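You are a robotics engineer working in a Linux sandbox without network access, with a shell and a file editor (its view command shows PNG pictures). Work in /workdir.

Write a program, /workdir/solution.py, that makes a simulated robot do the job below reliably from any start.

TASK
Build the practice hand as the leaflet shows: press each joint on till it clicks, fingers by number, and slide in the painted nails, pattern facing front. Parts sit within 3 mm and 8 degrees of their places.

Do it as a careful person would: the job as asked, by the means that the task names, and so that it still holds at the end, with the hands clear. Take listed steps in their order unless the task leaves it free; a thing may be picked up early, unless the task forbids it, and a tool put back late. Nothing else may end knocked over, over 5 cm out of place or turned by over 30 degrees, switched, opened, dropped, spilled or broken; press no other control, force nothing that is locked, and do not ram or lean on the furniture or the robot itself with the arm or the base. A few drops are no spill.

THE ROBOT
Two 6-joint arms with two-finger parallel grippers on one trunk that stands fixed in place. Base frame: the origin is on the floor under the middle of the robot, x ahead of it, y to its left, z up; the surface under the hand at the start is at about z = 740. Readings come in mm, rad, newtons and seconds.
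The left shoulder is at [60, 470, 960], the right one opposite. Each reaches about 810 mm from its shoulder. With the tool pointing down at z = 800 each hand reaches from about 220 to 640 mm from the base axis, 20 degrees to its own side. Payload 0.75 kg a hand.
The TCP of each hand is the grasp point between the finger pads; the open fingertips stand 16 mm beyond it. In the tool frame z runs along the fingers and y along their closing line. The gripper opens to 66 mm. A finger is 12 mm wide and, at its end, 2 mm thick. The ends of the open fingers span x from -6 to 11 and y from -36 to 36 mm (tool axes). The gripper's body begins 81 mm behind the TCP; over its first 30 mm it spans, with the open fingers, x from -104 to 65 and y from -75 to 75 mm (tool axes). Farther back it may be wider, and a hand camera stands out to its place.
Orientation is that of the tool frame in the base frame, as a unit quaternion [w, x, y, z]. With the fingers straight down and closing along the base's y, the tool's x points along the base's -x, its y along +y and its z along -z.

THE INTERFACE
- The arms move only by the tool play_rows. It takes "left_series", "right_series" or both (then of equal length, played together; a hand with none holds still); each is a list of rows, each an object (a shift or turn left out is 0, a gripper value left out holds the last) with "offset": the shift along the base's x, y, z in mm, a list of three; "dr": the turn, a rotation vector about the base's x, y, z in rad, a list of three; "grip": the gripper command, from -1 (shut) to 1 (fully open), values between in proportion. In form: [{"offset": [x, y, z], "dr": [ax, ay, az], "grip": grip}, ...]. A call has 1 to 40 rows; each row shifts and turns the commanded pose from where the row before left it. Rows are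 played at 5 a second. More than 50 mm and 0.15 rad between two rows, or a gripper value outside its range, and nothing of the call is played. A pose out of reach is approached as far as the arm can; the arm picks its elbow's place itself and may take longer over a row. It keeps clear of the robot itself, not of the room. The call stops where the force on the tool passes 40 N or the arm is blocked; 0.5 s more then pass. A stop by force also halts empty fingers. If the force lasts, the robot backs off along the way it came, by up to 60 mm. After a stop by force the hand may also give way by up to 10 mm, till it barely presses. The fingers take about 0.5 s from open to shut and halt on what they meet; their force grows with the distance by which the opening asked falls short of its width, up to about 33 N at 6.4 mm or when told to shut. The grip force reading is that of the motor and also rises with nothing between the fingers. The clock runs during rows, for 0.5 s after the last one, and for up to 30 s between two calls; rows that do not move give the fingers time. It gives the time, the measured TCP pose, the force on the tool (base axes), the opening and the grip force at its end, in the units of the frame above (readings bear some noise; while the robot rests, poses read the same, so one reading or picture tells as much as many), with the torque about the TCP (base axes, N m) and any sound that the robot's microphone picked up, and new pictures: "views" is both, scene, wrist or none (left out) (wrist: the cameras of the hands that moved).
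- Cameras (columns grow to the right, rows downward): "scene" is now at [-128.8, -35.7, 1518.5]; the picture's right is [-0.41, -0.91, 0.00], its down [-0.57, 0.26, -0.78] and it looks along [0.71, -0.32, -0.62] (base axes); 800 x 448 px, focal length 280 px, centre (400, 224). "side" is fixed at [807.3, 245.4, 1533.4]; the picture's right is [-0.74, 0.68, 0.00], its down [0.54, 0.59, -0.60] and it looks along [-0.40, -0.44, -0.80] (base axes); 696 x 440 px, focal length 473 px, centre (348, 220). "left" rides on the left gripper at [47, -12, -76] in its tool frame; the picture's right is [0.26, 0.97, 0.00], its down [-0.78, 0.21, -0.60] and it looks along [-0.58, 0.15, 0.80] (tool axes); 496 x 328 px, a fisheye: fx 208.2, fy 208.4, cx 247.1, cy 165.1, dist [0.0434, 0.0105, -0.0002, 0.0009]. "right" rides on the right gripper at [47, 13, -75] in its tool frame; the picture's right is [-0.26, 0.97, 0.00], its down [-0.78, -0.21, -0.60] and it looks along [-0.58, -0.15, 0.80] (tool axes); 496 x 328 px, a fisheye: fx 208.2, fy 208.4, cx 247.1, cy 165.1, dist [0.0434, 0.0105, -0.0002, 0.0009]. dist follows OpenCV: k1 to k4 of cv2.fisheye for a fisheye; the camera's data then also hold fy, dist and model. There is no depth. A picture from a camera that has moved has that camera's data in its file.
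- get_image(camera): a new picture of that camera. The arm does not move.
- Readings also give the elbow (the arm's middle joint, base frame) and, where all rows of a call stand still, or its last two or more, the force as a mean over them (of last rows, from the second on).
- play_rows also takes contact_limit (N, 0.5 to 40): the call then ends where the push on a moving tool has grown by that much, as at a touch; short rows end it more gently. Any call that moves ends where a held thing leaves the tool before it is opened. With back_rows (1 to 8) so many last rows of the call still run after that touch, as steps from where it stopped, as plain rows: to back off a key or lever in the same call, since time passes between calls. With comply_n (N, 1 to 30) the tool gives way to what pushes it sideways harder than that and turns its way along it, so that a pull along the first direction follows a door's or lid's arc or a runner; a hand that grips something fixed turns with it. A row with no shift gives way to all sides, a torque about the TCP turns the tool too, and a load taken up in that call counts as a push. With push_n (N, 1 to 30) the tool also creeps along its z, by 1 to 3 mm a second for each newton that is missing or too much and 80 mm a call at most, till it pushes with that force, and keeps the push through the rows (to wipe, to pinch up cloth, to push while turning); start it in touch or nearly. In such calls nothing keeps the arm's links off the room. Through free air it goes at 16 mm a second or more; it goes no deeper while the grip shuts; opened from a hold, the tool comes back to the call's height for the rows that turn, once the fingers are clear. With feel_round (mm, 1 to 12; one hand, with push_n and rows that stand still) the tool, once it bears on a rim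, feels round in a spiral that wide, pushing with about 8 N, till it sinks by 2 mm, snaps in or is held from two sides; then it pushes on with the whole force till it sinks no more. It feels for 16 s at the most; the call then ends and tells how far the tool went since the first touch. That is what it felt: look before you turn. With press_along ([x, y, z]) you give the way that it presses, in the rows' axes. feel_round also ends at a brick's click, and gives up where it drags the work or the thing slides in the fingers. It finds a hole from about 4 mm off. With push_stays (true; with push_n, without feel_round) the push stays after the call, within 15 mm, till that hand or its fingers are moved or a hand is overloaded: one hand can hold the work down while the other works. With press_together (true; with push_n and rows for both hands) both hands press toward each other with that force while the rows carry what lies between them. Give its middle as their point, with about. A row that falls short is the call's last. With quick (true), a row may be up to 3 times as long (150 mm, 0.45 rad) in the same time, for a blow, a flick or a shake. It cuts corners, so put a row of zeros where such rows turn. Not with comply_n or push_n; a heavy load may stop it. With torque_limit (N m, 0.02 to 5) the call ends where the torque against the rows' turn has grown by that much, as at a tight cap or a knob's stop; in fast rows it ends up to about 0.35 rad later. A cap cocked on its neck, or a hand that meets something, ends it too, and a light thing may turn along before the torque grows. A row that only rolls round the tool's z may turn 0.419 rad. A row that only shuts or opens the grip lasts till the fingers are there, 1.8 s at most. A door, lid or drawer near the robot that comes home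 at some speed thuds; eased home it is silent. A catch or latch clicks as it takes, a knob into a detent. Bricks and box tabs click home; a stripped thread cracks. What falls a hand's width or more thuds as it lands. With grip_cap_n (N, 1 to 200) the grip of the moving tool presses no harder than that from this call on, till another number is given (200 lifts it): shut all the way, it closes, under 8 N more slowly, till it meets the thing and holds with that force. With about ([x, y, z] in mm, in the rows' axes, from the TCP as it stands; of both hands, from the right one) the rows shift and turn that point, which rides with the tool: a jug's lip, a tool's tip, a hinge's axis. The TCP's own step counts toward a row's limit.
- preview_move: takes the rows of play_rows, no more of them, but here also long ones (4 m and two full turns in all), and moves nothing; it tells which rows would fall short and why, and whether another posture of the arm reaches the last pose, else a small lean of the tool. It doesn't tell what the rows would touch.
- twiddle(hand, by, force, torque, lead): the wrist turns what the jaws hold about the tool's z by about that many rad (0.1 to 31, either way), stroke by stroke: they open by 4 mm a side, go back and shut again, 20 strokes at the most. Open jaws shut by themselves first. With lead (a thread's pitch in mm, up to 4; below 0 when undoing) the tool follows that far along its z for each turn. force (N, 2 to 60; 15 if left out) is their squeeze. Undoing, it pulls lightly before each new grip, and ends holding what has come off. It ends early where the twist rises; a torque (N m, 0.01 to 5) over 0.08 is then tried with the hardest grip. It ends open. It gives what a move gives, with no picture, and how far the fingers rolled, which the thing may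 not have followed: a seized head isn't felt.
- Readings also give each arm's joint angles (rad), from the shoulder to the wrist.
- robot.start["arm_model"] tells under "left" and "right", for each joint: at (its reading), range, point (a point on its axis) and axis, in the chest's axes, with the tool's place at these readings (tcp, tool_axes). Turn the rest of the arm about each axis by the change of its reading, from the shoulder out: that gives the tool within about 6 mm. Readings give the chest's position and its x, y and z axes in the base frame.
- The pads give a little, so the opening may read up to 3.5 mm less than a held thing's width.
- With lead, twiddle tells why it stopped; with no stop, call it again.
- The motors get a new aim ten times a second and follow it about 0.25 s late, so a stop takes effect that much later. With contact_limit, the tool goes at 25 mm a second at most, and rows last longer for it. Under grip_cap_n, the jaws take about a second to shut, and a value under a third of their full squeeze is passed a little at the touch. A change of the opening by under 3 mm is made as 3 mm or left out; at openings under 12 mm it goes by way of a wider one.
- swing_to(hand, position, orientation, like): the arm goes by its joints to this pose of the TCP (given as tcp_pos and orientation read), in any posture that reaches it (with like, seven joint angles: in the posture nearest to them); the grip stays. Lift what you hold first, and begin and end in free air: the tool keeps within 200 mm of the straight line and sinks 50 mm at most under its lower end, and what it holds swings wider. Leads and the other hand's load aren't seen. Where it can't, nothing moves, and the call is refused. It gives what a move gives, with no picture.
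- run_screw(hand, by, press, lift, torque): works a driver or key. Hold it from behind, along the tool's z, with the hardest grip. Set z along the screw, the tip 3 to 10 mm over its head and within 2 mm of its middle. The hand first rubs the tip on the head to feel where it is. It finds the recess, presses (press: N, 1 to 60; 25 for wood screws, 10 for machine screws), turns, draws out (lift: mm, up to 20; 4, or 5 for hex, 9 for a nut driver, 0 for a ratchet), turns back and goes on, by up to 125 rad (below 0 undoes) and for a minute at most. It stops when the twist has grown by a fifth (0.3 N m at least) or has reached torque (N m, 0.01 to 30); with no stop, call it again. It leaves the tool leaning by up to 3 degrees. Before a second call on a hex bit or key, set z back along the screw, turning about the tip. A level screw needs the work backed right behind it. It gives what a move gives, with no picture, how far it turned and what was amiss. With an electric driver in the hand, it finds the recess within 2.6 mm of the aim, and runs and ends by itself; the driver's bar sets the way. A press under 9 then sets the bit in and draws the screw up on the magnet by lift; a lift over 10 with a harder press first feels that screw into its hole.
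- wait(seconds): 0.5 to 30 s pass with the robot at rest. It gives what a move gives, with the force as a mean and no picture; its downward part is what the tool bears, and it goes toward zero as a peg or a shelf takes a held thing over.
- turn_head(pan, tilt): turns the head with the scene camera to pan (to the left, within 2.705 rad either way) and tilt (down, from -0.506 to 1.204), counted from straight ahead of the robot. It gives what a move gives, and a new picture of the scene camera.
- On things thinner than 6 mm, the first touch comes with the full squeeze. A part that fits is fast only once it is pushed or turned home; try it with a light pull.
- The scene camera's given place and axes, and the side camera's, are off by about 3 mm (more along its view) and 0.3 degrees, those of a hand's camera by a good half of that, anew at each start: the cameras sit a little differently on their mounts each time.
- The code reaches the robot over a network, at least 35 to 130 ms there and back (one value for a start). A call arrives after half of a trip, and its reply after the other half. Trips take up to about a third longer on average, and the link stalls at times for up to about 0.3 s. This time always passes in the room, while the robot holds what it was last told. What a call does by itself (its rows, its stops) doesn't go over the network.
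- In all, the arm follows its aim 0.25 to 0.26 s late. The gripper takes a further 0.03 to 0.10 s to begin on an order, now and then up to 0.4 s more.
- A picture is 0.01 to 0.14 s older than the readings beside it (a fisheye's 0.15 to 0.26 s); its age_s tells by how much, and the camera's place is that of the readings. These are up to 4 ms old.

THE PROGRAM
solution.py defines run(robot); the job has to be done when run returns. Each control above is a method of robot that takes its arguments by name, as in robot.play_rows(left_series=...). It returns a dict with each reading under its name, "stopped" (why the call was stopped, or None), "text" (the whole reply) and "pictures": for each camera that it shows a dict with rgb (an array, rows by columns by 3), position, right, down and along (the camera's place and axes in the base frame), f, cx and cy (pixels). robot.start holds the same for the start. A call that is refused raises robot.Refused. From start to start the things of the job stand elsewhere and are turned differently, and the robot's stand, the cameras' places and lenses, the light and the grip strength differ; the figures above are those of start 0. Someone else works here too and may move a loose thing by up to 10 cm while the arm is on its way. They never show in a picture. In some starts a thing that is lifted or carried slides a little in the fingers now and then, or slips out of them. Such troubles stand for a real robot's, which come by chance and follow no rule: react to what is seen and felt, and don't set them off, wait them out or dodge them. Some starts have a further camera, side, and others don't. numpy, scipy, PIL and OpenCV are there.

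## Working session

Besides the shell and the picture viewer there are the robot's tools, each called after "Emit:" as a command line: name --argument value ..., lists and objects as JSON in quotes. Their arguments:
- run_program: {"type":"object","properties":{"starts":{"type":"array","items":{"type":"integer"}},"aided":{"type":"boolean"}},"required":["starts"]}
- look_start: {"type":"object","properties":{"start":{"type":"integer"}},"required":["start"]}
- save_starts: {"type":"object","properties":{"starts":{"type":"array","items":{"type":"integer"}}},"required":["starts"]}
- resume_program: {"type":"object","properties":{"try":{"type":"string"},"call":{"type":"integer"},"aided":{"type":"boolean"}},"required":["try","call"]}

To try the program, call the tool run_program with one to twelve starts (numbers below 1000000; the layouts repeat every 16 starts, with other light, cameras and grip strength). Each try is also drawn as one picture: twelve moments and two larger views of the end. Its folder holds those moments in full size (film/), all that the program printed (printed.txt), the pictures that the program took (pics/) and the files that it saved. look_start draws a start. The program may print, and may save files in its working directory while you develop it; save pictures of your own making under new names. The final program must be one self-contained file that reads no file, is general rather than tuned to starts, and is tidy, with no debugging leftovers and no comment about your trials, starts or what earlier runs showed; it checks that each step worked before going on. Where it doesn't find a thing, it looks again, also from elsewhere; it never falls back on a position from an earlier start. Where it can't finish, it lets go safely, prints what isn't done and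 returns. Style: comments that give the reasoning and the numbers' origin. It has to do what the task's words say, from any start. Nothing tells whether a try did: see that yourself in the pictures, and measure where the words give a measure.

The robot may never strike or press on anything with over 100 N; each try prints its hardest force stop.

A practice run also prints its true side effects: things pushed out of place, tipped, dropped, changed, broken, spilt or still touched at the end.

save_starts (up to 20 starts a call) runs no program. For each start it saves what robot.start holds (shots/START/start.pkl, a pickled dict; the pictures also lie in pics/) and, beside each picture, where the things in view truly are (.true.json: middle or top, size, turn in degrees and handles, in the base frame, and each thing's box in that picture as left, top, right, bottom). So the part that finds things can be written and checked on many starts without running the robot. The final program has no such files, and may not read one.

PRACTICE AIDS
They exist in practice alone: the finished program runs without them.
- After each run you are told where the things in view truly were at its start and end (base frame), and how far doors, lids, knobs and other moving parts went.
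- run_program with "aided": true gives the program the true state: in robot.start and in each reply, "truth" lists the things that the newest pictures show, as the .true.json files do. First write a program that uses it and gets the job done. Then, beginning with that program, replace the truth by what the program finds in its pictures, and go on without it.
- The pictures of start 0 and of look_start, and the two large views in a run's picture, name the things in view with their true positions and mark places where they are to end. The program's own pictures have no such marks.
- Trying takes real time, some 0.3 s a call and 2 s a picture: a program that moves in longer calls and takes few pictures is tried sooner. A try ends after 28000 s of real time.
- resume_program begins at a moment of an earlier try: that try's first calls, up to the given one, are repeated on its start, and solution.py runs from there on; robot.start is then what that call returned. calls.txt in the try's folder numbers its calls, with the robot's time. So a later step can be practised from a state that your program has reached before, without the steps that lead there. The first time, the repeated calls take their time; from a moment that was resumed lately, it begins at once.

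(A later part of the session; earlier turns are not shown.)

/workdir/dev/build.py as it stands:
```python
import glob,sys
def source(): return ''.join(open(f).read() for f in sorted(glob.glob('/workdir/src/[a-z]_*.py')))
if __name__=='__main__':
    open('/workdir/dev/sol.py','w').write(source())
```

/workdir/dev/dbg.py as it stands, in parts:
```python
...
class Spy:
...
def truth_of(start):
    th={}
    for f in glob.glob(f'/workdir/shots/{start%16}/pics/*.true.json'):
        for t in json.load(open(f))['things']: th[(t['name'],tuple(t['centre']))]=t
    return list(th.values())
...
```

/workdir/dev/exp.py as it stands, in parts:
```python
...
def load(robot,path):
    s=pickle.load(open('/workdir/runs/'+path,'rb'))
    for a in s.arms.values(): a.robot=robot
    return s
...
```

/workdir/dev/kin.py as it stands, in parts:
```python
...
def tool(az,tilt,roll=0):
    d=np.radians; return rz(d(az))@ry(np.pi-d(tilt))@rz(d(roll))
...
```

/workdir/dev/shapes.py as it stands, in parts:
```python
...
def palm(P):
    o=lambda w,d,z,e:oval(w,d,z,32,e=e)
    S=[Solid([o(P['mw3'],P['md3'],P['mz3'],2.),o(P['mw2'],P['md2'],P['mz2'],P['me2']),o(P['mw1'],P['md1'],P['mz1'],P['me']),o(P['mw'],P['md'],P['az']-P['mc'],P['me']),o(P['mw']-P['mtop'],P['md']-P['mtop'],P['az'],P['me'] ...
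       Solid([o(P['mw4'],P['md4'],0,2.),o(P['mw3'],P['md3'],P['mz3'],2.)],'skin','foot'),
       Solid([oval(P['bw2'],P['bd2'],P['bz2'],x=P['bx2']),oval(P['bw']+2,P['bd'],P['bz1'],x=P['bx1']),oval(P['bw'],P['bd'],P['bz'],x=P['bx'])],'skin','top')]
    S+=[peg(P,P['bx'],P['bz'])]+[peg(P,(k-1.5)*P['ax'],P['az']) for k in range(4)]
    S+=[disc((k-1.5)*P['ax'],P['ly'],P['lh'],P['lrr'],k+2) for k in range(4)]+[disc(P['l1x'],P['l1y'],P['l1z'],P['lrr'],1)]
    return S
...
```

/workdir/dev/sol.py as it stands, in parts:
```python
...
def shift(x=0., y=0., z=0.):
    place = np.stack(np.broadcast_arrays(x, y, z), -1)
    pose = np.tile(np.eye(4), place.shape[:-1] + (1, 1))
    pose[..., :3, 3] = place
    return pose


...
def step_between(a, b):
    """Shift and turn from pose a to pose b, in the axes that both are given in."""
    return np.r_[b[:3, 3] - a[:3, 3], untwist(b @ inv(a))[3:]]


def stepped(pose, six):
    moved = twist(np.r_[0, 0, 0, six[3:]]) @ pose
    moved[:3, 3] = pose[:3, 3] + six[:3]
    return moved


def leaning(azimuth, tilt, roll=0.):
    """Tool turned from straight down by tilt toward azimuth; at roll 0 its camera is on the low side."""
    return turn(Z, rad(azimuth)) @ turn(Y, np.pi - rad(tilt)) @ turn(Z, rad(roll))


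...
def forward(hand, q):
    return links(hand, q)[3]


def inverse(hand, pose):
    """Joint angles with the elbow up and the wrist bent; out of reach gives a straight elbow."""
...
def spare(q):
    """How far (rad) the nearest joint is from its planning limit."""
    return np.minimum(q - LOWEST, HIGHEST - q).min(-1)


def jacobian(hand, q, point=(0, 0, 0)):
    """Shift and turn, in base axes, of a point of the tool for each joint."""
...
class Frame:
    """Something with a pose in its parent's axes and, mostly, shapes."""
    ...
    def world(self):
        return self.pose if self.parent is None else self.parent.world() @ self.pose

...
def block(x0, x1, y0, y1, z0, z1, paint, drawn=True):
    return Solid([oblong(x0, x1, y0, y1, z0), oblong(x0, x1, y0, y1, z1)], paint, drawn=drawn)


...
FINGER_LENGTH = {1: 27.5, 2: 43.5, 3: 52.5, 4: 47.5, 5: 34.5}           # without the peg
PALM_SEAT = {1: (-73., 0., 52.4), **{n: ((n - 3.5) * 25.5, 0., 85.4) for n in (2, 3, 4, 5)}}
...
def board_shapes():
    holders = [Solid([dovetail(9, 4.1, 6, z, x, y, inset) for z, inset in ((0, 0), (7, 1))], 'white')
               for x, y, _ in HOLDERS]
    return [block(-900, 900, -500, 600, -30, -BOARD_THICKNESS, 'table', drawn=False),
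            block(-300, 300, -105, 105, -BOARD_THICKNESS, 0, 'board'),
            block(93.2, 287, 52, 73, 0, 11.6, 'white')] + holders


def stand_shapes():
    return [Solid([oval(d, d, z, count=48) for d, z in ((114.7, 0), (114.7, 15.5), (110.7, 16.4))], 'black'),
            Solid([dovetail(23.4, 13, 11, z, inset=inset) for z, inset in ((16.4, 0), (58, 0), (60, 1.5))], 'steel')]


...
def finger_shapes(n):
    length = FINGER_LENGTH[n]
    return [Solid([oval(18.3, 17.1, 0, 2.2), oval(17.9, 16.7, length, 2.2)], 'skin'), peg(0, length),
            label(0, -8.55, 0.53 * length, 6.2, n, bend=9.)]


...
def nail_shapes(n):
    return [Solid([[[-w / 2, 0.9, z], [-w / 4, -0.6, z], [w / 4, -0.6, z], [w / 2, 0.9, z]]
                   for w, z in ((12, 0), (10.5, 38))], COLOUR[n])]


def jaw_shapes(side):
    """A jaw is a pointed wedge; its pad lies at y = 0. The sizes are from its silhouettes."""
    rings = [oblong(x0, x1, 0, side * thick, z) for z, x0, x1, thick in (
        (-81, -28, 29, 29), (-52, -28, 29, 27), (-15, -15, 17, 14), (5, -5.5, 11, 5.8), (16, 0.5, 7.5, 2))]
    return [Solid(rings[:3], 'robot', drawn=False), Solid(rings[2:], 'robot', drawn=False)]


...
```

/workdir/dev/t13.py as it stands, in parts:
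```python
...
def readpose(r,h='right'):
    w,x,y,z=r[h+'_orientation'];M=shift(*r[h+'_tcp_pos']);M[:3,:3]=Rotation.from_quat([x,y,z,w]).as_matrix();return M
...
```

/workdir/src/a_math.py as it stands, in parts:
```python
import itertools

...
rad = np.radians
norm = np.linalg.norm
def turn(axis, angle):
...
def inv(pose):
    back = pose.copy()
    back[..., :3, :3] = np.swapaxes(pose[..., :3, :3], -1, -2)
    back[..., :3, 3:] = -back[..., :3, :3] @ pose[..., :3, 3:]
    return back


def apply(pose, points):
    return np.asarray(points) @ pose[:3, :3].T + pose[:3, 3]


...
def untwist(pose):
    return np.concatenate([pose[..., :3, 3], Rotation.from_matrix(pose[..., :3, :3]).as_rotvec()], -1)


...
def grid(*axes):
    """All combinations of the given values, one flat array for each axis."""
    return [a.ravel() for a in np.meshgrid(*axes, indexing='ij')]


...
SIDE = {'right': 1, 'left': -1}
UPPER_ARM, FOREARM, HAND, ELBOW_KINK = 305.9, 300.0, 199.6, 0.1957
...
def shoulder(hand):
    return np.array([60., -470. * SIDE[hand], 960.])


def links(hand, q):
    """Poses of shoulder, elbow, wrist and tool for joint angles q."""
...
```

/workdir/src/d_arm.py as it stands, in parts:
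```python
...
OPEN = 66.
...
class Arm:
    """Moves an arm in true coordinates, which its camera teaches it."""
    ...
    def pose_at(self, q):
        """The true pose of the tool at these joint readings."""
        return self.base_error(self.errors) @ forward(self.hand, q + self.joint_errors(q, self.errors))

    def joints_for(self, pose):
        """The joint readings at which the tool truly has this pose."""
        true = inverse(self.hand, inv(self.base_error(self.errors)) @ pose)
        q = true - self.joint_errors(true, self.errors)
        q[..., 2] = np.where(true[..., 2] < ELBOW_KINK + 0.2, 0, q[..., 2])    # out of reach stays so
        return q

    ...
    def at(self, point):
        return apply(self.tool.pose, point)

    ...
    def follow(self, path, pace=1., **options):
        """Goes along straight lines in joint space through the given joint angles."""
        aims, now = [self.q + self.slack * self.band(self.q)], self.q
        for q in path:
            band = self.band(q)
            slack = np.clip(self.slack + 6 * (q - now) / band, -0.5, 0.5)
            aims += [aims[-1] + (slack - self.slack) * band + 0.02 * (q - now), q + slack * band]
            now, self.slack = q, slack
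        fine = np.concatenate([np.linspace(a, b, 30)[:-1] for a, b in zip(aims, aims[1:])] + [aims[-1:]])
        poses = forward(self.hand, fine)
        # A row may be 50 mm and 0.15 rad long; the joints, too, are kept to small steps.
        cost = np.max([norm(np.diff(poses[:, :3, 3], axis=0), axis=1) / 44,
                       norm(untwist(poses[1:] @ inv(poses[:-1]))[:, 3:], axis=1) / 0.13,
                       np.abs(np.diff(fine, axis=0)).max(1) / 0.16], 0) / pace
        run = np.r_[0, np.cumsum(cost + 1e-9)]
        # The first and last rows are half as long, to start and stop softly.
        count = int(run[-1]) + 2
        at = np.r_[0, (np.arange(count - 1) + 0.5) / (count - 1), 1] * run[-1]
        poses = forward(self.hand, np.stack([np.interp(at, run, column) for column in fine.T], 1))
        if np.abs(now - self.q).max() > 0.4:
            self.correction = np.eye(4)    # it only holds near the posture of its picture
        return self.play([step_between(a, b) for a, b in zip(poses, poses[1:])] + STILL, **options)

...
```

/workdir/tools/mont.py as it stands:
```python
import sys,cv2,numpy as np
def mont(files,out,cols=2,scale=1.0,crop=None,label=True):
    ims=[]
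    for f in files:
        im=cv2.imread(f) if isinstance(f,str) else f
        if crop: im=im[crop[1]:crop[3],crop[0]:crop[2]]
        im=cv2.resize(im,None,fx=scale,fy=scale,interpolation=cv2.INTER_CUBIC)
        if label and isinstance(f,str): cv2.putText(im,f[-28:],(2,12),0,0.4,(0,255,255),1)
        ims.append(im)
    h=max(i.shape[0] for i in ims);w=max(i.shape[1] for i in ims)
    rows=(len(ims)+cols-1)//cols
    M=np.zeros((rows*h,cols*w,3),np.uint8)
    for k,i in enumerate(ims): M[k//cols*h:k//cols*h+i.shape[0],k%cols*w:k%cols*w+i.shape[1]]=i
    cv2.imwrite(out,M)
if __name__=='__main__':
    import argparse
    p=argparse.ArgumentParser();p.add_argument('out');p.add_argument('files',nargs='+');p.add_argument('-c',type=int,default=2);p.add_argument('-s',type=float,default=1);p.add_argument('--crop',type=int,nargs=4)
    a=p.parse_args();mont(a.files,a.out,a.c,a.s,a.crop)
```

Emit:
run_program --starts '[4,9]' --aided true

```text
start 4: the program ran to its end; ended at 161 s after 87 calls; force stops 0; side effects: none; picture: runs/018_start4/film.png
truly, at the start (base frame, mm): wrist cuff middle [499.0, 63.0, 759.0], turned 16.0 degrees; painted nail middle [605.0, -238.0, 769.0], turned -90.0 degrees; painted nail middle [605.0, -318.0, 769.0], turned -90.0 degrees; painted nail middle [605.0, -198.0, 769.0], turned -90.0 degrees; painted nail middle [605.0, -158.0, 769.0], turned -90.0 degrees; painted nail middle [605.0, -278.0, 769.0], turned -90.0 degrees; practice palm middle [588.0, 138.0, 795.0], turned -90.0 degrees; practice thumb middle [377.0, -273.0, 748.0], turned -173.0 degrees; practice fingertip middle [538.0, -158.0, 766.0], turned -90.0 degrees; practice finger middle [475.0, -158.0, 774.0], turned -90.0 degrees; practice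 fingertip middle [573.0, -209.0, 757.0], turned -146.0 degrees; practice finger middle [457.0, -321.0, 756.0], turned -19.0 degrees; practice fingertip middle [538.0, -238.0, 766.0], turned -90.0 degrees; practice finger middle [475.0, -198.0, 776.0], turned -90.0 degrees; practice fingertip middle [678.0, -248.0, 749.0], turned 14.0 degrees; practice finger middle [475.0, -238.0, 770.0], turned -90.0 degrees
truly, at the end (base frame, mm): wrist cuff middle [499.0, 63.0, 759.0], turned 16.0 degrees; painted nail middle [605.0, -238.0, 769.0], turned -90.0 degrees; painted nail middle [605.0, -198.0, 769.0], turned -90.0 degrees; painted nail middle [605.0, -278.0, 769.0], turned -90.0 degrees; practice palm middle [588.0, 138.0, 795.0], turned -90.0 degrees; practice thumb middle [377.0, -273.0, 748.0], turned -173.0 degrees; practice fingertip middle [538.0, -158.0, 766.0], turned -90.0 degrees; practice finger middle [475.0, -158.0, 774.0], turned -90.0 degrees; practice fingertip middle [573.0, -209.0, 757.0], turned -146.0 degrees; practice finger middle [457.0, -321.0, 756.0], turned -19.0 degrees; practice fingertip middle [538.0, -238.0, 766.0], turned -90.0 degrees; practice finger middle [475.0, -198.0, 776.0], turned -90.0 degrees; practice fingertip middle [678.0, -248.0, 749.0], turned 14.0 degrees; practice finger middle [475.0, -238.0, 770.0], turned -90.0 degrees; practice fingertip middle [511.0, -362.0, 750.0], turned 59.0 degrees; practice stand middle [543.0, -48.0, 778.0], turned -90.0 degrees
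0 arrive [  0.01  -3.   -11.05] settle True 4 [ 0.13  0.21 -0.41] down5 [-1.14 -0.87 -1.91] rot [-1.59  1.17  0.46]
0 arrive [1.39 2.11 0.81] settle True 6 [-0.53  0.79  0.07] down5 [-0.5  -0.16 -1.2 ] rot [ 0.7  -0.75  0.46]
0 arrive [ 0.77 -0.07 -1.22] settle True 2 [ 0.   -0.03  0.79] down5 [-0.    0.06 -0.5 ] rot [ 0.03 -0.28 -0.11]
0 arrive [-0.29  1.78 -1.11] settle True 1 [-0.24 -0.51 -0.46] down5 [-0.07  0.17 -0.49] rot [ 0.8  -0.28  0.13]
90 arrive [-0.77  2.75 -0.98] settle True 4 [ 0.09 -0.46 -0.91] down5 [ 0.23 -0.17 -0.23] rot [-0.31  3.97 -0.89]
90 arrive [ 1.92 -1.45  0.32] settle False 6 [-1.35  0.03 -1.34] down5 [-0.32  0.02 -0.39] rot [ 0.36 -0.64 -0.38]
   [37] TEXT ['right hand out of reach, approached as far as the arm can: row 7 (row 7: the arm is stretched; short by 17.0 m']
90 arrive [13.94  2.29 31.19] settle True 4 [0.08 0.01 0.31] down5 [-0.1 -0.3 -1. ] rot [ 0.28  0.41 -0.72]
90 arrive [ 0.42 -0.48 -2.43] settle True 6 [ 0.27 -1.12 -0.66] down5 [-0.37 -0.53 -1.91] rot [ 0.36 -0.38 -0.13]
30 arrive [ 3.3   3.09 16.5 ] settle True 3 [-0.28 -0.29 -0.68] down5 [-0.33  0.34  0.27] rot [-0.81 -1.87  0.61]
30 arrive [-0.29  0.61 -1.63] settle True 2 [ 0.4   0.04 -0.73] down5 [-0.6 -0.4  0.1] rot [0.   0.14 0.14]
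30 arrive [ 0.77 -0.09  0.38] settle True 1 [ 0.07 -0.09 -0.52] down5 [-0.14 -0.01 -0.4 ] rot [ 0.04  0.16 -0.33]
30 arrive [ 1.95 -0.38  0.19] settle True 1 [-0.48  0.14  0.16] down5 [-0.49 -0.04 -0.5 ] rot [ 0.42 -1.29 -0.22]
100 arrive [ 1.36 -0.1  -2.73] settle True 3 [-0.46 -0.2  -1.67] down5 [1.25 0.86 0.87] rot [0.78 0.56 0.14]
100 arrive [-0.3  -0.07 -0.7 ] settle True 6 [ 0.02 -0.27 -1.4 ] down5 [-0.39  0.63  0.08] rot [ 0.41 -0.27 -0.46]
100 arrive [-0.41  0.56 -0.53] settle True 4 [ 0.24  0.06 -1.32] down5 [ 0.29  0.19 -0.37] rot [-0.09  0.41  0.09]
100 arrive [-0.07 -0.07 -0.28] settle True 1 [-0.47 -0.27  0.92] down5 [-0.01  0.31 -0.09] rot [-0.05  0.45  0.03]
[12.38 21.64 12.94  3.5   3.   10.  ]

start 9: the program ran to its end; ended at 176 s after 91 calls; force stops 0; side effects: none; picture: runs/018_start9/film.png
truly, at the start (base frame, mm): wrist cuff middle [488.0, 122.0, 759.0], turned -90.0 degrees; painted nail middle [605.0, -238.0, 769.0], turned -90.0 degrees; painted nail middle [605.0, -318.0, 769.0], turned -90.0 degrees; painted nail middle [605.0, -198.0, 769.0], turned -90.0 degrees; painted nail middle [605.0, -158.0, 769.0], turned -90.0 degrees; painted nail middle [605.0, -278.0, 769.0], turned -90.0 degrees; practice palm middle [588.0, 138.0, 795.0], turned -90.0 degrees; practice thumb middle [407.0, -312.0, 748.0], turned 5.0 degrees; practice fingertip middle [583.0, 41.0, 757.0], turned 43.0 degrees; practice finger middle [475.0, -158.0, 774.0], turned -90.0 degrees; practice fingertip middle [559.0, -176.0, 757.0], turned -170.0 degrees; practice finger middle [475.0, -318.0, 779.0], turned -90.0 degrees; practice fingertip middle [538.0, -238.0, 766.0], turned -90.0 degrees; practice finger middle [475.0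, -198.0, 776.0], turned -90.0 degrees; practice fingertip middle [504.0, -388.0, 749.0], turned 74.0 degrees; practice finger middle [475.0, -238.0, 770.0], turned -90.0 degrees
truly, at the end (base frame, mm): wrist cuff middle [488.0, 122.0, 759.0], turned -90.0 degrees; painted nail middle [605.0, -238.0, 769.0], turned -90.0 degrees; painted nail middle [605.0, -318.0, 769.0], turned -90.0 degrees; painted nail middle [605.0, -198.0, 769.0], turned -90.0 degrees; painted nail middle [605.0, -158.0, 769.0], turned -90.0 degrees; painted nail middle [605.0, -278.0, 769.0], turned -90.0 degrees; practice palm middle [588.0, 138.0, 795.0], turned -90.0 degrees; practice thumb middle [407.0, -312.0, 748.0], turned 5.0 degrees; practice fingertip middle [583.0, 41.0, 757.0], turned 43.0 degrees; practice finger middle [475.0, -158.0, 774.0], turned -90.0 degrees; practice fingertip middle [559.0, -176.0, 757.0], turned -170.0 degrees; practice finger middle [475.0, -318.0, 779.0], turned -90.0 degrees; practice fingertip middle [538.0, -238.0, 766.0], turned -90.0 degrees; practice finger middle [475.0, -198.0, 776.0], turned -90.0 degrees; practice fingertip middle [504.0, -388.0, 749.0], turned 74.0 degrees; practice finger middle [475.0, -238.0, 770.0], turned -90.0 degrees
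0 arrive [ -2.13  -2.84 -13.16] settle True 2 [ 0.33 -0.49  0.09] down5 [-0.4   0.14 -1.2 ] rot [-1.19  1.03  0.35]
0 arrive [ 2.11  0.67 -0.82] settle True 6 [0.53 0.19 1.36] down5 [-0.6   0.08  0.  ] rot [ 0.87 -0.64  0.28]
0 arrive [ 1.92 -0.6  -2.23] settle True 1 [-0.33  0.33  0.28] down5 [-0.84 -0.77 -2.02] rot [-0.22 -0.02 -0.07]
0 arrive [0.78 0.71 0.72] settle True 3 [-0.24  0.48  0.44] down5 [ 0.77 -0.02  1.02] rot [ 0.76 -0.38  0.24]
90 arrive [-2.69  2.26  0.39] settle True 4 [ 0.28 -0.26  0.65] down5 [-0.47 -0.37 -1.03] rot [-0.64  3.84 -0.51]
90 arrive [ 0.01 -1.2  -0.36] settle True 5 [-0.08 -0.49 -0.91] down5 [-0.21 -0.58  0.01] rot [ 0.61 -0.54 -0.44]
   [35] TEXT ['right hand out of reach, approached as far as the arm can: row 6 (row 6: the arm is stretched; short by 6.0 mm']
90 arrive [13.44  5.18 17.14] settle True 3 [0.26 0.13 0.96] down5 [-0.17  0.13  0.11] rot [ 0.79  0.05 -0.67]
90 arrive [ 0.82  0.22 -3.63] settle True 6 [ 0.54  0.4  -0.95] down5 [-0.62 -1.38 -1.79] rot [ 0.61 -0.95  0.28]
30 arrive [ 5.37  2.35 17.5 ] settle True 5 [ 0.38  0.22 -0.18] down5 [-0.42 -0.08  1.07] rot [-0.56 -1.45  0.54]
30 arrive [-0.19 -0.19 -0.73] settle True 3 [ 0.11  0.17 -1.12] down5 [ 0.5  -0.36 -0.41] rot [-0.11  0.11  0.13]
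30 arrive [ 0.09  1.07 -2.32] settle True 3 [-0.15  0.03 -0.09] down5 [-0.43  0.35  0.47] rot [-0.02 -0.09 -0.23]
30 arrive [ 1.47 -0.98 -1.41] settle True 4 [ 0.04 -0.19 -1.62] down5 [ 0.87  0.16 -0.31] rot [ 0.64 -0.88  0.07]
100 arrive [-0.28 -0.51 -3.33] settle True 1 [0.26 0.22 0.01] down5 [ 0.4 -0.  -0.4] rot [ 0.2   1.24 -0.04]
100 arrive [-1.29 -0.62 -0.64] settle True 1 [ 0.09 -0.09  0.71] down5 [0.97 0.53 0.32] rot [0.03 0.31 0.13]
100 arrive [-0.73 -0.29 -3.37] settle True 6 [-0.46 -0.16 -2.42] down5 [-0.12  0.27 -0.21] rot [-0.22  0.32  0.24]
100 arrive [-1.36  0.25  1.11] settle True 5 [-0.09 -0.49  0.54] down5 [ 0.12 -0.07  1.64] rot [ 0.82 -0.35  0.48]
[ 9.33 21.8  15.56  3.5   3.   10.  ]
```

```bash
cd /workdir && ls runs/*/log.pkl && cat > dev/t16.py <<'E'
from t13 import *
rows=[];
for path in sorted(glob.glob('/workdir/runs/*/log.pkl')):
    if '014' in path: continue
    L=pickle.load(open(path,'rb'));prev={}
    for e in L:
        try: n,k,kw,r=e
        except Exception: break
        if k!='play_rows' or not isinstance(kw,dict): continue
        for h in SIDE:
            P=readpose(r,h);q=inverse(h,P)
            if h+'_series' in kw and h in prev and not r['stopped'] and 'out of reach' not in r['text']:
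                c=prev[h][0].copy()
                for x in kw[h+'_series']: c=stepped(c,np.r_[x.get('offset',[0,0,0]),x.get('dr',[0,0,0])])
                q0=prev[h][1]
                if np.abs(q-q0).max()>.25 and min(q[4],q0[4])>.3: rows.append((q0,q,q-inverse(h,c),step_between(c,P),h=='left'))
            prev[h]=(P,q)
q0,q1,e,d,left=map(np.array,zip(*rows));print(len(e),'rms',1000*e.std(0),d.std(0)*[1,1,1,57,57,57])
def feat(q):
    u,l=np.sin(q[:,1]+ELBOW_KINK),np.sin(q[:,1]+q[:,2]);T=forward('right',q);h=T[:,0,2]*np.cos(q[:,0])+T[:,1,2]*np.sin(q[:,0])
    return np.c_[u,l,h]
A=feat(q1)-feat(q0);ok=np.abs(e).max(1)<.2
for j in range(6):
    B=np.c_[A,np.sign(q1-q0)[:,j],(q1-q0)[:,j]][ok];k=np.linalg.lstsq(B,e[ok,j],rcond=None)[0];print(j+1,1000*k,1000*(e[ok,j]-B@k).std())
E
cd dev && python t16.py
```

```text
runs/003_start4/log.pkl
runs/004_start4/log.pkl
runs/005_start4/log.pkl
runs/005_start9/log.pkl
runs/007_start4/log.pkl
runs/008_start4/log.pkl
runs/010_start4/log.pkl
runs/011_start4/log.pkl
runs/013_start4/log.pkl
runs/014_start4/log.pkl
runs/014_start9/log.pkl
runs/015_start4/log.pkl
27 rms [14.03 17.19 27.55 33.7  32.29 37.22] [5.08 4.32 6.01 1.52 1.28 1.1 ]
1 [  5.07 -11.73 -13.35   0.86 -15.62] 12.879335559607924
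2 [ 139.17   38.31   21.5     4.73 -145.42] 16.29067071031753
3 [ 81.5  133.52   3.59  -9.52  57.54] 23.948678243304435
4 [-21.52  17.77  52.87   2.12  -7.31] 30.18968103938431
5 [ -17.01 -145.9    76.92    3.54   50.08] 29.944379984752103
6 [ 12.69  43.01 -32.66  11.39 -12.28] 30.496877852406456
```

```bash
cd /workdir && cat > solution.py <<'E'
import sys; sys.path.insert(0,'/workdir/dev')
from exp import *
def run(robot):
    robot=Spy(robot);R,L=Arm(robot,'right'),Arm(robot,'left');rng=np.random.default_rng(1)
    L.follow([inverse('left',shift(300,350,1000)@leaning(-20,0))]);out=[]
    while len(out)<70:
        M=shift(rng.uniform(330,660),rng.uniform(-400,0),rng.uniform(910,1000))@leaning(rng.uniform(-90,150),rng.uniform(0,60),rng.choice([0,0,180]))
        q=inverse('right',M)
        if spare(q)<.05: continue
        q0=R.q;ok=R.follow([q]);out.append((q0,q,R.q,ok,step_between(M,R.read),len(robot.log[-1][2]['right_series'])))
    pickle.dump(out,open('out.pkl','wb'));pickle.dump(robot.log,open('log.pkl','wb'))
E
```

```text
(no output)
```

Emit:
run_program --starts '[9]' --aided true

```text
start 9: the program ran to its end; ended at 322 s after 71 calls; force stops 0; side effects: none; picture: runs/019_start9/film.png
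truly, at the start (base frame, mm): wrist cuff middle [488.0, 122.0, 759.0], turned -90.0 degrees; painted nail middle [605.0, -238.0, 769.0], turned -90.0 degrees; painted nail middle [605.0, -318.0, 769.0], turned -90.0 degrees; painted nail middle [605.0, -198.0, 769.0], turned -90.0 degrees; painted nail middle [605.0, -158.0, 769.0], turned -90.0 degrees; painted nail middle [605.0, -278.0, 769.0], turned -90.0 degrees; practice palm middle [588.0, 138.0, 795.0], turned -90.0 degrees; practice thumb middle [407.0, -312.0, 748.0], turned 5.0 degrees; practice fingertip middle [583.0, 41.0, 757.0], turned 43.0 degrees; practice finger middle [475.0, -158.0, 774.0], turned -90.0 degrees; practice fingertip middle [559.0, -176.0, 757.0], turned -170.0 degrees; practice finger middle [475.0, -318.0, 779.0], turned -90.0 degrees; practice fingertip middle [538.0, -238.0, 766.0], turned -90.0 degrees; practice finger middle [475.0, -198.0, 776.0], turned -90.0 degrees; practice fingertip middle [504.0, -388.0, 749.0], turned 74.0 degrees; practice finger middle [475.0, -238.0, 770.0], turned -90.0 degrees
truly, at the end (base frame, mm): wrist cuff middle [488.0, 122.0, 759.0], turned -90.0 degrees; painted nail middle [605.0, -238.0, 769.0], turned -90.0 degrees; painted nail middle [605.0, -318.0, 769.0], turned -90.0 degrees; painted nail middle [605.0, -198.0, 769.0], turned -90.0 degrees; painted nail middle [605.0, -158.0, 769.0], turned -90.0 degrees; painted nail middle [605.0, -278.0, 769.0], turned -90.0 degrees; practice palm middle [588.0, 138.0, 795.0], turned -90.0 degrees; practice thumb middle [407.0, -312.0, 748.0], turned 5.0 degrees; practice fingertip middle [583.0, 41.0, 757.0], turned 43.0 degrees; practice finger middle [475.0, -158.0, 774.0], turned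 -90.0 degrees; practice fingertip middle [559.0, -176.0, 757.0], turned -170.0 degrees; practice finger middle [475.0, -318.0, 779.0], turned -90.0 degrees; practice fingertip middle [538.0, -238.0, 766.0], turned -90.0 degrees; practice finger middle [475.0, -198.0, 776.0], turned -90.0 degrees; practice fingertip middle [504.0, -388.0, 749.0], turned 74.0 degrees; practice finger middle [475.0, -238.0, 770.0], turned -90.0 degrees
```

```bash
cd /workdir/dev && cat > t16.py <<'E'
from t13 import *
q0,qt,q1,ok,d,n=map(np.array,zip(*pickle.load(open('/workdir/runs/019_start9/out.pkl','rb'))))
e=q1-qt;print(ok.sum(),'rms',1000*e[ok].std(0),d[ok].std(0)*[1,1,1,57,57,57],np.abs(d[ok]).max(0)*[1,1,1,57,57,57])
def feat(q):
    u,l=np.sin(q[:,1]+ELBOW_KINK),np.sin(q[:,1]+q[:,2]);T=forward('right',q);h=T[:,0,2]*np.cos(q[:,0])+T[:,1,2]*np.sin(q[:,0])
    return np.c_[u,l,h,T[:,2,0],T[:,2,1]]
A=feat(qt)-feat(q0);E=[]
for j in range(6):
    B=np.c_[A,np.sign(qt-q0)[:,j],(qt-q0)[:,j]][ok];k=np.linalg.lstsq(B,e[ok,j],rcond=None)[0];E.append(e[ok,j]-B@k);print(j+1,1000*k,1000*E[-1].std())
print(np.std([jacobian('right',q)@x for q,x in zip(qt[ok],np.array(E).T)],0)*[1,1,1,57,57,57])
for j in range(3):
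    B=A[ok];k=np.linalg.lstsq(B,d[ok,2 if j==2 else j],rcond=None)[0];print('xyz'[j],k,(d[ok,j]-B@k).std())
E
python t16.py
```

```text
70 rms [ 8.73 21.25 34.83 26.45 31.67 31.53] [1.68 1.43 4.47 1.01 1.07 0.7 ] [ 4.22  4.4  10.5   2.78  3.34  1.26]
1 [   1.    -37.54   -3.74   -0.18 -124.3     2.15  -10.85] 7.508159526118566
2 [-69.43  58.3    0.67  -2.8   19.72   7.26  57.51] 17.632844404847052
3 [ 30.06 115.44  11.12  -7.51   1.94  19.95   1.11] 33.668665209758146
4 [  6.69  -9.55   6.38   2.33 416.75  -5.53  -2.71] 23.49712064343354
5 [ -5.26 196.75 -88.2    8.35 114.5   11.25 -93.21] 30.84134842406377
6 [   9.22   41.72   14.41  -13.78 -122.72   19.21   -9.86] 29.25088807765909
[2.87 2.57 4.01 1.13 1.07 0.97]
x [-1.59 11.77 -1.59 -0.03  3.06] 1.400346897425383
y [-2.13  0.49 -1.46  0.09 -6.56] 1.2431426210094711
z [-11.61 -14.01  -6.39   0.57 -10.9 ] 1.9427371777963391
```

```bash
cd /workdir && python - <<'E'
p='src/d_arm.py';s=open(p).read()
s=s.replace("""        if np.abs(now - self.q).max() > 0.4:""","""        # The farther the arm reaches, the lower it hangs: 0.038 mm a mm, measured.
        poses[:, Z, 3] += 0.038 * norm((poses[:, :3, 3] - shoulder(self.hand))[:, :2], axis=1)
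        if np.abs(now - self.q).max() > 0.4:""")
open(p,'w').write(s)
E
cat > src/e_clearance.py <<'E'


# ---------------------------------------------------------------- keeping clear

# The hand behind its jaws, in tool axes: rail, camera mount, housing and wrist. The rail is as
# the robot's description gives it; the corners of the next two were felt by touching the table.
HAND_BODY = [block(*box, 'robot') for box in ((-40, 40, -75, 75, -111, -81), (30, 65, -32, 32, -115, -85),
                                              (-104, -40, -25, 25, -145, -96), (-36, 36, -36, 36, -235, -111))]
FOREARM_POINTS = block(-35, 35, -35, 35, -FOREARM, 0, 'robot').cloud(30)
JAW_ROOM = 9.    # the jaws open by so much more than a part's width
# Grades of room: beside and under the jaws, beside and under the rest (mm), and the cost of having no more.
GRADES = ((6, 2, 20, 12, 0.), (3.5, 2, 13, 8, 0.3), (2, 1.5, 8, 5, 1.), (0.8, 0.5, 5, 3, 3.))


@functools.lru_cache(None)
def hand_points(opening, coarse=False):
    """Points on the jaws and on the rest of the hand."""
    jaws = [solid.cloud(pitch * (5 if coarse else 1)) + [0, side * opening / 2, 0]
            for side in (1, -1) for solid, pitch in zip(jaw_shapes(side), (6, 2.5))]
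    jaws += [solid.points + [0, side * opening / 2, 0] for side in (1, -1) for solid in jaw_shapes(side)]
    body = [solid.cloud(40 if coarse else 10) for solid in HAND_BODY] + [solid.points for solid in HAND_BODY]
    return np.vstack(jaws), np.vstack(body)


class Relief:
    """The height of all that a hand has to keep off, on a grid.

    What is clear of it at one height is clear all the way up, so hands come and go from above.
    """
    CELL, CORNER, SIZE = 1.5, np.array([-50., -700.]), (700, 930)

    def __init__(self, floor, clouds=()):
        self.tops = {0: floor.astype(np.float32)}
        for points in clouds:
            np.maximum.at(self.tops[0].ravel(), self.cells(points), points[:, Z].astype(np.float32))

    @classmethod
    def places(cls):
        rows, columns = grid(*map(np.arange, cls.SIZE))
        return (np.c_[rows, columns] + 0.5) * cls.CELL + cls.CORNER

    def cells(self, points):
        row, column = (np.clip((points[..., k] - self.CORNER[k]) / self.CELL, 0, self.SIZE[k] - 1).astype(np.int32)
                       for k in (X, Y))
        return row * self.SIZE[1] + column

    def top(self, beside):
        """The highest thing within so many mm of each cell."""
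        if beside not in self.tops:
            steps = np.arange(-int(beside / self.CELL + 0.5), int(beside / self.CELL + 0.5) + 1) * self.CELL
            self.tops[beside] = cv2.dilate(self.tops[0], np.uint8(np.hypot(steps, steps[:, None]) <= beside + 0.75))
        return self.tops[beside].ravel()

    def gaps(self, poses, points, besides):
        """For each margin and pose, the least height of points that ride with the pose."""
        found = [np.zeros((len(besides), 0))]
        for first in range(0, len(poses), 500):
            some = poses[first:first + 500].astype(np.float32)
            placed = points.astype(np.float32) @ np.swapaxes(some[:, :3, :3], 1, 2) + some[:, None, :3, 3]
            cells = self.cells(placed)
            found.append([(placed[..., Z] - self.top(beside)[cells]).min(1) for beside in besides])
        return np.hstack(found)

    def cost(self, poses, opening, coarse=False):
        """The cost of each pose of the tool by its grade of room."""
        beside_jaws, under_jaws, beside_body, under_body, costs = np.array(GRADES).T
        if coarse:    # few points need wide margins
            beside_jaws, beside_body = [12] * len(GRADES), [20] * len(GRADES)
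        jaws, body = hand_points(opening, coarse)
        clear = ((self.gaps(poses, jaws, beside_jaws) >= under_jaws[:, None])
                 & (self.gaps(poses, body, beside_body) >= under_body[:, None]))
        return np.where(clear, costs[:, None], np.inf).min(0)


class Trouble(Exception):
    """A step that didn't work out; it may be tried anew."""


def way_to(arm, pose, relief, load, at_least=0.):
    """Joint angles for going up, across and down to over a pose, as low as is safe but at_least so high.

    load holds the points of what the hand carries.
    """
    points = np.vstack(hand_points(round(arm.width), True) + (load,))
    margin = 13    # long moves arrive up to 8 mm off

    def room(q):
        q = np.asarray(q)
        forearm = relief.gaps(links(arm.hand, q)[2], FOREARM_POINTS, [margin])[0]
        return np.minimum(relief.gaps(arm.pose_at(q), points, [margin])[0], forearm)

    def rise(start, least):
        """Straight up till the hand is clear or the arm at its limits."""
        heights = least + np.arange(0, 160, 10.)
        q = arm.joints_for(shift(z=heights) @ start)
        q = q[:max(1, int(np.cumprod(spare(q) > -0.12).sum()))]
        clear = np.nonzero(room(q) >= margin)[0]
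        return q[:clear[0] + 1] if len(clear) else q

    up, down = rise(arm.tool.pose, 0), rise(pose, at_least)
    up = up - up[0] + arm.q
    # Turning joint 2 back lifts the whole arm; bending joint 3 as well draws it in.
    detours = [np.array([0, -back, bend, 0, 0, 0]) for back, bend in (
        (0, 0), (0.1, 0), (0.22, 0), (0.35, 0.25), (0.5, 0.2), (0.7, 0.6), (1, 0.8))]
    best, best_room = None, 3.
    for a, b in sorted(itertools.product(detours, detours), key=lambda pair: norm(pair[0]) + norm(pair[1])):
        corners = [up[-1], up[-1] + a, down[-1] + b, down[-1]]
        steps = np.vstack([np.linspace(p, q, int(np.abs(q - p).max() / 0.04) + 2) for p, q in zip(corners, corners[1:])])
        least = room(steps).min() if spare(steps).min() > -0.15 else -np.inf
        if least > best_room:
            best, best_room = corners, least
        if least >= min(margin, room([up[-1], down[-1]]).min()) - 2:
            break
    if best is None:
        raise Trouble('no clear way for the %s hand' % arm.hand)
    return list(up[1:]) + [q for q, before in zip(best[1:], best) if norm(q - before) > 0]
E
cat > src/f_parts.py <<'E'


# ---------------------------------------------------------------- parts and their grasps

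PAD_MIDDLE = 3.5    # of the pointed pads, along the tool's x


def grasp_family(width, azimuths, tilts, heights, depths, x=0., firm=0.):
    """Grasps across a part's axis: tool poses in its axes, widths, and the cost of pressing the part on so.

    depth is how far along the jaws the axis lies. Pressing wants the camera on the low side, where it
    sees the joint, a deep grip and a steep hand; firm is what this family costs on top of that.
    """
    azimuth, tilt, roll, height, depth = grid(azimuths, tilts, (0, 180), heights, depths)
    poses = shift(x, 0, height) @ leaning(azimuth, tilt, roll) @ shift(-PAD_MIDDLE, 0, -depth)
    pressing = firm + ((tilt - 38) / 30) ** 2 + (depth - min(depths)) / 8 + (height - min(heights)) / 40
    return poses, np.full(len(poses), float(width)), np.where((roll == 0) & (tilt >= 25) & (tilt <= 80), pressing, np.inf)


ALL_TILTS = (0, 15, 30, 37, 45, 52, 60, 75, 90, 105, 120, 135)


@functools.lru_cache(None)
def grasps_of(kind, number):
    if kind == 'cuff':
        families = [grasp_family(41.6, (0, 180), ALL_TILTS, (13,), (8,)),
                    grasp_family(57.4, (90, 270), ALL_TILTS, (13,), (8,), firm=0.7)]
    elif kind == 'palm':
        families = [grasp_family(26.5, (0, 180), ALL_TILTS[:7], (68,), (4,), x, firm=abs(x) / 15) for x in (-25, 0, 25)]
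        families.append(grasp_family(56.3, (90, 270), ALL_TILTS[4:], (11,), (8,), firm=np.inf))
    elif kind == 'nail':
        families = [grasp_family(2, (0, 180), ALL_TILTS[:8], (32,), (10,)),
                    grasp_family(11, (90, 270), ALL_TILTS[:9] + (68,), (32,), (10,), firm=1.5)]
    else:
        heights = (14, 20) if kind == 'tip' or number == 1 else (14, 20, FINGER_LENGTH[number] - 9)
        families = [grasp_family(18.3, np.arange(0, 360, 15), ALL_TILTS, heights, (5, 11))]
    return tuple(np.concatenate(column) for column in zip(*families))


class Part(Frame):
    """A part of the kit, wherever it is."""

    def __init__(self, kind, number, pose):
        shapes = {'cuff': cuff_shapes, 'palm': palm_shapes, 'tip': tip_shapes,
                  'finger': lambda: finger_shapes(number), 'nail': lambda: nail_shapes(number)}[kind]()
        super().__init__(pose, None, shapes)
        self.kind, self.number = kind, number
        self.name = kind + (' %d' % number if number else '')
        self.round = kind in ('finger', 'tip')
        self.length = max(solid.points[:, Z].max() for solid in self.solids)
        self.fixed = False    # pressed on for good

    def middle(self):
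        return apply(self.world(), (0, 0, self.length / 2))

    def rests(self):
        """Poses in which it may be put down on a level top at the origin."""
        lying = shift(z=8.6) @ turn(X, np.pi / 2) @ shift(z=-self.length / 2)
        return [np.eye(4), lying] if self.round else [np.eye(4)]


# ---------------------------------------------------------------- choosing grasps

REGRASP = 2.5    # the cost of putting a part down and taking it anew


def holding_cost(arm, tools, widths, relief, coarse=False):
    """The cost of each tool pose for taking or leaving a part: by joints, room and the jaws' slant."""
    cost = np.full(len(tools), np.inf)
    slant = np.abs(tools[:, Z, Y])
    # Beyond 30 degrees the lower jaw no longer gets under the middle of a lying part.
    some = np.nonzero((slant < 0.53) & (tools[:, Z, Z] < -0.15))[0]
    if not len(some):
        return cost
    left = spare(arm.joints_for(tools[some]))
    some, left = some[left > 0], left[left > 0]
    if not coarse and len(some):
        left = np.minimum(left, spare(arm.joints_for(shift(z=45) @ tools[some])) + 0.05)
    cost[some] = np.where(left > 0, 1.5 * np.clip(1 - left / 0.25, 0, 1) ** 2 + 8 * slant[some] ** 2, np.inf)
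    for width in np.unique(widths[some]):
        these = some[widths[some] == width]
        cost[these] += relief.cost(tools[these], min(width + JAW_ROOM, OPEN), coarse)
    return cost


def pressing_cost(arm, tools, widths, firm, relief):
    """The same for pressing a part on; near a straight wrist the force readings go wild."""
    cost = firm.copy()
    some = np.isfinite(cost)
    if some.any():
        cost[some] += (holding_cost(arm, tools[some], widths[some], relief)
                       + 4 * np.clip(0.6 - arm.joints_for(tools[some])[:, 4], 0, 1))
    return cost


class Plan:
    """The cheapest way to bring a part to its seat, by way of the given resting poses if need be."""

    def __init__(self, arms, part, seat, rests, relief):
        self.arms, self.part, self.seat, self.rests, self.relief = arms, part, seat, rests, relief
        self.grasps, self.widths, firm = grasps_of(part.kind, part.number)
        self.pressing = np.array([pressing_cost(arm, seat @ self.grasps, self.widths, firm, relief) for arm in arms])
        self.rest_values = None

    def value_rests(self):
        """What each resting pose costs from there on, with up to two more regrasps."""
        tools = (self.rests[:, None] @ self.grasps).reshape(-1, 4, 4)
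        widths = np.tile(self.widths, len(self.rests))
        self.resting = np.array([holding_cost(arm, tools, widths, self.relief, True) for arm in self.arms])
        self.resting = self.resting.reshape(len(self.arms), len(self.rests), -1)
        self.onward = self.pressing
        for _ in range(3):
            self.rest_values = REGRASP + (self.resting + self.onward[:, None]).min((0, 2))
            self.onward = np.minimum(self.pressing, (self.resting + self.rest_values[:, None]).min(1))

    def first_grasp(self, shunned=()):
        """Cost, arm, grasp and width for taking the part where it is; shunned are tool poses that failed."""
        tools = self.part.world() @ self.grasps
        taking = np.array([holding_cost(arm, tools, self.widths, self.relief) for arm in self.arms])
        for pose in shunned:
            off = untwist(inv(pose) @ tools)
            taking += 2 * ((norm(off[:, :3], axis=1) < 20) & (norm(off[:, 3:], axis=1) < 0.35))
        total = taking + self.pressing
        if total.min() > REGRASP + 0.5 and len(self.rests):
            self.value_rests()
            total = taking + self.onward
        arm, grasp = np.unravel_index(total.argmin(), total.shape)
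        self.firm = grasps_of(self.part.kind, self.part.number)[2][grasp]
        return total.min(), self.arms[arm], self.grasps[grasp], self.widths[grasp]

    def destination(self, arm, grasp, width):
        """Where to bring the part as it lies in the jaws: the seat, or else a resting pose."""
        direct = pressing_cost(arm, (self.seat @ grasp)[None], np.array([width]), np.array([self.firm]), self.relief)[0]
        if self.rest_values is None:
            if np.isfinite(direct) or not len(self.rests):
                return self.seat
            self.value_rests()
        total = holding_cost(arm, self.rests @ grasp, np.full(len(self.rests), width), self.relief) + self.rest_values
        if not np.isfinite(min(direct, total.min())):
            raise Trouble('nowhere to bring the %s' % self.part.name)
        return self.seat if direct <= total.min() else self.rests[total.argmin()]
E
sed -i 's/^import itertools/import functools\nimport itertools/' src/a_math.py
cat > dev/t17.py <<'E'
from dbg import *
class Fake:
    def __init__(s,st): s.start=pickle.load(open(f'/workdir/shots/{st}/start.pkl','rb'))
def true_parts(st):
    P=[];N={53:2,57:4,44:5,62:3,37:1};col={-158:4,-198:3,-238:1,-278:5,-318:2}
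    for t in truth_of(st):
        k=t['name'].split()[-1];c=t['centre'];L=t['size'][2]
        kind={'cuff':'cuff','palm':'palm','fingertip':'tip','finger':'finger','thumb':'finger','nail':'nail'}.get(k)
        if not kind: continue
        n=N[int(L)] if kind=='finger' else col[int(c[1])+(50 if st%16==0 else 0)] if kind=='nail' else 0
        M=shift(*c)@turn(Z,rad(t['yaw']))@turn(X,rad(t['tilt']))@shift(15.6 if kind=='palm' else 0,0,-L/2)
        P.append(Part(kind,n,M))
    return P
PL=Relief.places()
def floor_map(B,far):
    loc=apply(inv(B),np.c_[PL,0*PL[:,0]]);f=np.where((np.abs(loc[:,0])<300)&(np.abs(loc[:,1])<105),748.,740.)
    f=np.maximum(f,740+2*(loc[:,1]-far));f[PL[:,0]<175]=893;f[(PL[:,0]>555)&(PL[:,1]<-405)]=np.maximum(810,f[(PL[:,0]>555)&(PL[:,1]<-405)]);f[PL[:,1]<-590]=1500
    return f.reshape(Relief.SIZE)
CL={}
def cloud(b):
    k=getattr(b,'name',id(b))
    if k not in CL: CL[k]=np.vstack([s.cloud(1.2) for s in b.solids if s.radius<250])
    return apply(b.world(),CL[k])
def seats(B):
    cuff=B@shift(z=16.4);palm=cuff@shift(z=22);S=[('cuff',0,cuff),('palm',0,palm)]
    S+=[('finger',n,palm@shift(*PALM_SEAT[n])) for n in range(1,6)]
    S+=[('tip',0,palm@shift(*PALM_SEAT[n])@shift(z=FINGER_LENGTH[n])) for n in range(1,6)]
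    S+=[('nail',n,palm@shift(*PALM_SEAT[n])@shift(0,-3.2,FINGER_LENGTH[n]+11)) for n in range(1,6)]
    return S
def desc(M):
    z=M[:3,2];return 'az%d t%d%s s%d'%(np.degrees(np.arctan2(z[1],z[0])),np.degrees(np.arccos(-z[2])),'H' if M[2,0]>0.05 else '',np.degrees(np.arcsin(M[2,1])))
if __name__=='__main__':
  for st in map(int,sys.argv[1:]):
    r=Fake(st);arms=[Arm(r,h) for h in SIDE];B=shift(543,-98 if st==0 else -48,748)@turn(Z,rad(-90))
    board=Frame(B,None,board_shapes());stand=Frame(B,None,stand_shapes());P=true_parts(st);CL.clear()
    far=max(170,max(p.middle()[0] for p in P)-543+25);floor=floor_map(B,far);print('== start',st,len(P))
    for kind,n,seat in seats(B):
        C=[p for p in P if p.kind==kind and p.number==n and not p.fixed]
        if not C: continue
        p=min(C,key=lambda p:p.middle()[0]);t=time.time();txt=''
        rel=Relief(floor,[cloud(b) for b in [board,stand]+P if b is not p])
        spots=[(x,y) for x in(345,390) for y in(40,-60,-160,-260) if rel.gaps(shift(x,y,741)[None],np.zeros((1,3)),[20])[0,0]>0]
        rests=np.array([shift(x,y,740)@turn(Z,a)@m for x,y in spots for a in rad(np.arange(0,360,15)) for m in p.rests()]) if kind!='nail' else np.zeros((0,4,4))
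        plan=Plan(arms,p,seat,rests,rel);c0=p.middle()
        for hop in range(4):
            c,arm,g,w=plan.first_grasp()
            if not np.isfinite(c): txt+=' NONE';break
            d=plan.destination(arm,g,w);txt+=' | %.1f %s %s > %s'%(c,arm.hand[0],desc(p.pose@g),desc(d@g));p.pose=d
            if d is seat: break
            txt+=' @%d,%d'%tuple(p.middle()[:2])
        p.pose=seat;p.fixed=True;print(p.name,c0.round(),txt,'%.1fs'%(time.time()-t))
E
python dev/build.py; cd dev; python t17.py 4
```

```text
== start 4 16
cuff [499.  63. 759.]  | 2.9 l az15 t29H s0 > az-90 t29H s0 @345,-60 | 0.3 r az89 t45 s0 > az90 t45 s0 0.3s
palm [588. 122. 795.]  | 2.1 l az-90 t59 s0 > az-90 t59 s0 0.1s
finger 1 [ 377. -273.  748.]  | 2.5 r az-82 t38H s0 > az105 t52 s0 @345,40 | 0.0 l az-150 t36 s0 > az-75 t36 s0 2.3s
finger 2 [ 475. -158.  774.]  | 0.9 r az0 t45 s0 > az0 t45 s0 0.1s
finger 3 [ 457. -321.  756.]  | 2.5 r az71 t45H s0 > az89 t45 s0 @390,-60 | 0.0 r az-15 t36 s0 > az74 t36 s0 3.3s
finger 4 [ 475. -198.  776.]  | 0.2 r az90 t36 s0 > az90 t36 s0 0.1s
finger 5 [ 475. -238.  770.]  | 0.0 r az74 t36 s0 > az74 t36 s0 0.1s
tip [ 538. -158.  766.]  | 2.6 r az0 t59 s0 > az0 t59 s0 0.1s
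tip [ 538. -238.  766.]  | 0.2 r az74 t45 s0 > az74 t45 s0 0.1s
tip [ 573. -209.  757.]  | 6.3 r az-55 t15 s0 > az90 t14 s0 @345,40 | 2.6 r az90 t53 s0 > az179 t36H s0 @345,-160 | 0.1 r az89 t45 s0 > az90 t45 s0 3.9s
tip [ 678. -248.  749.]  NONE 2.0s
nail 1 [ 605. -238.  769.]  | 2.4 r az0 t59 s0 > az0 t59 s0 0.1s
nail 2 [ 605. -318.  769.]  | 3.4 r az0 t52 s0 > az0 t52 s0 0.0s
nail 3 [ 605. -198.  769.]  | 2.3 r az0 t59 s0 > az0 t59 s0 0.0s
nail 4 [ 605. -158.  769.]  | 6.8 r az90 t52 s0 > az90 t52 s0 0.0s
nail 5 [ 605. -278.  769.]  | 0.0 r az90 t36 s0 > az90 t36 s0 0.0s
```

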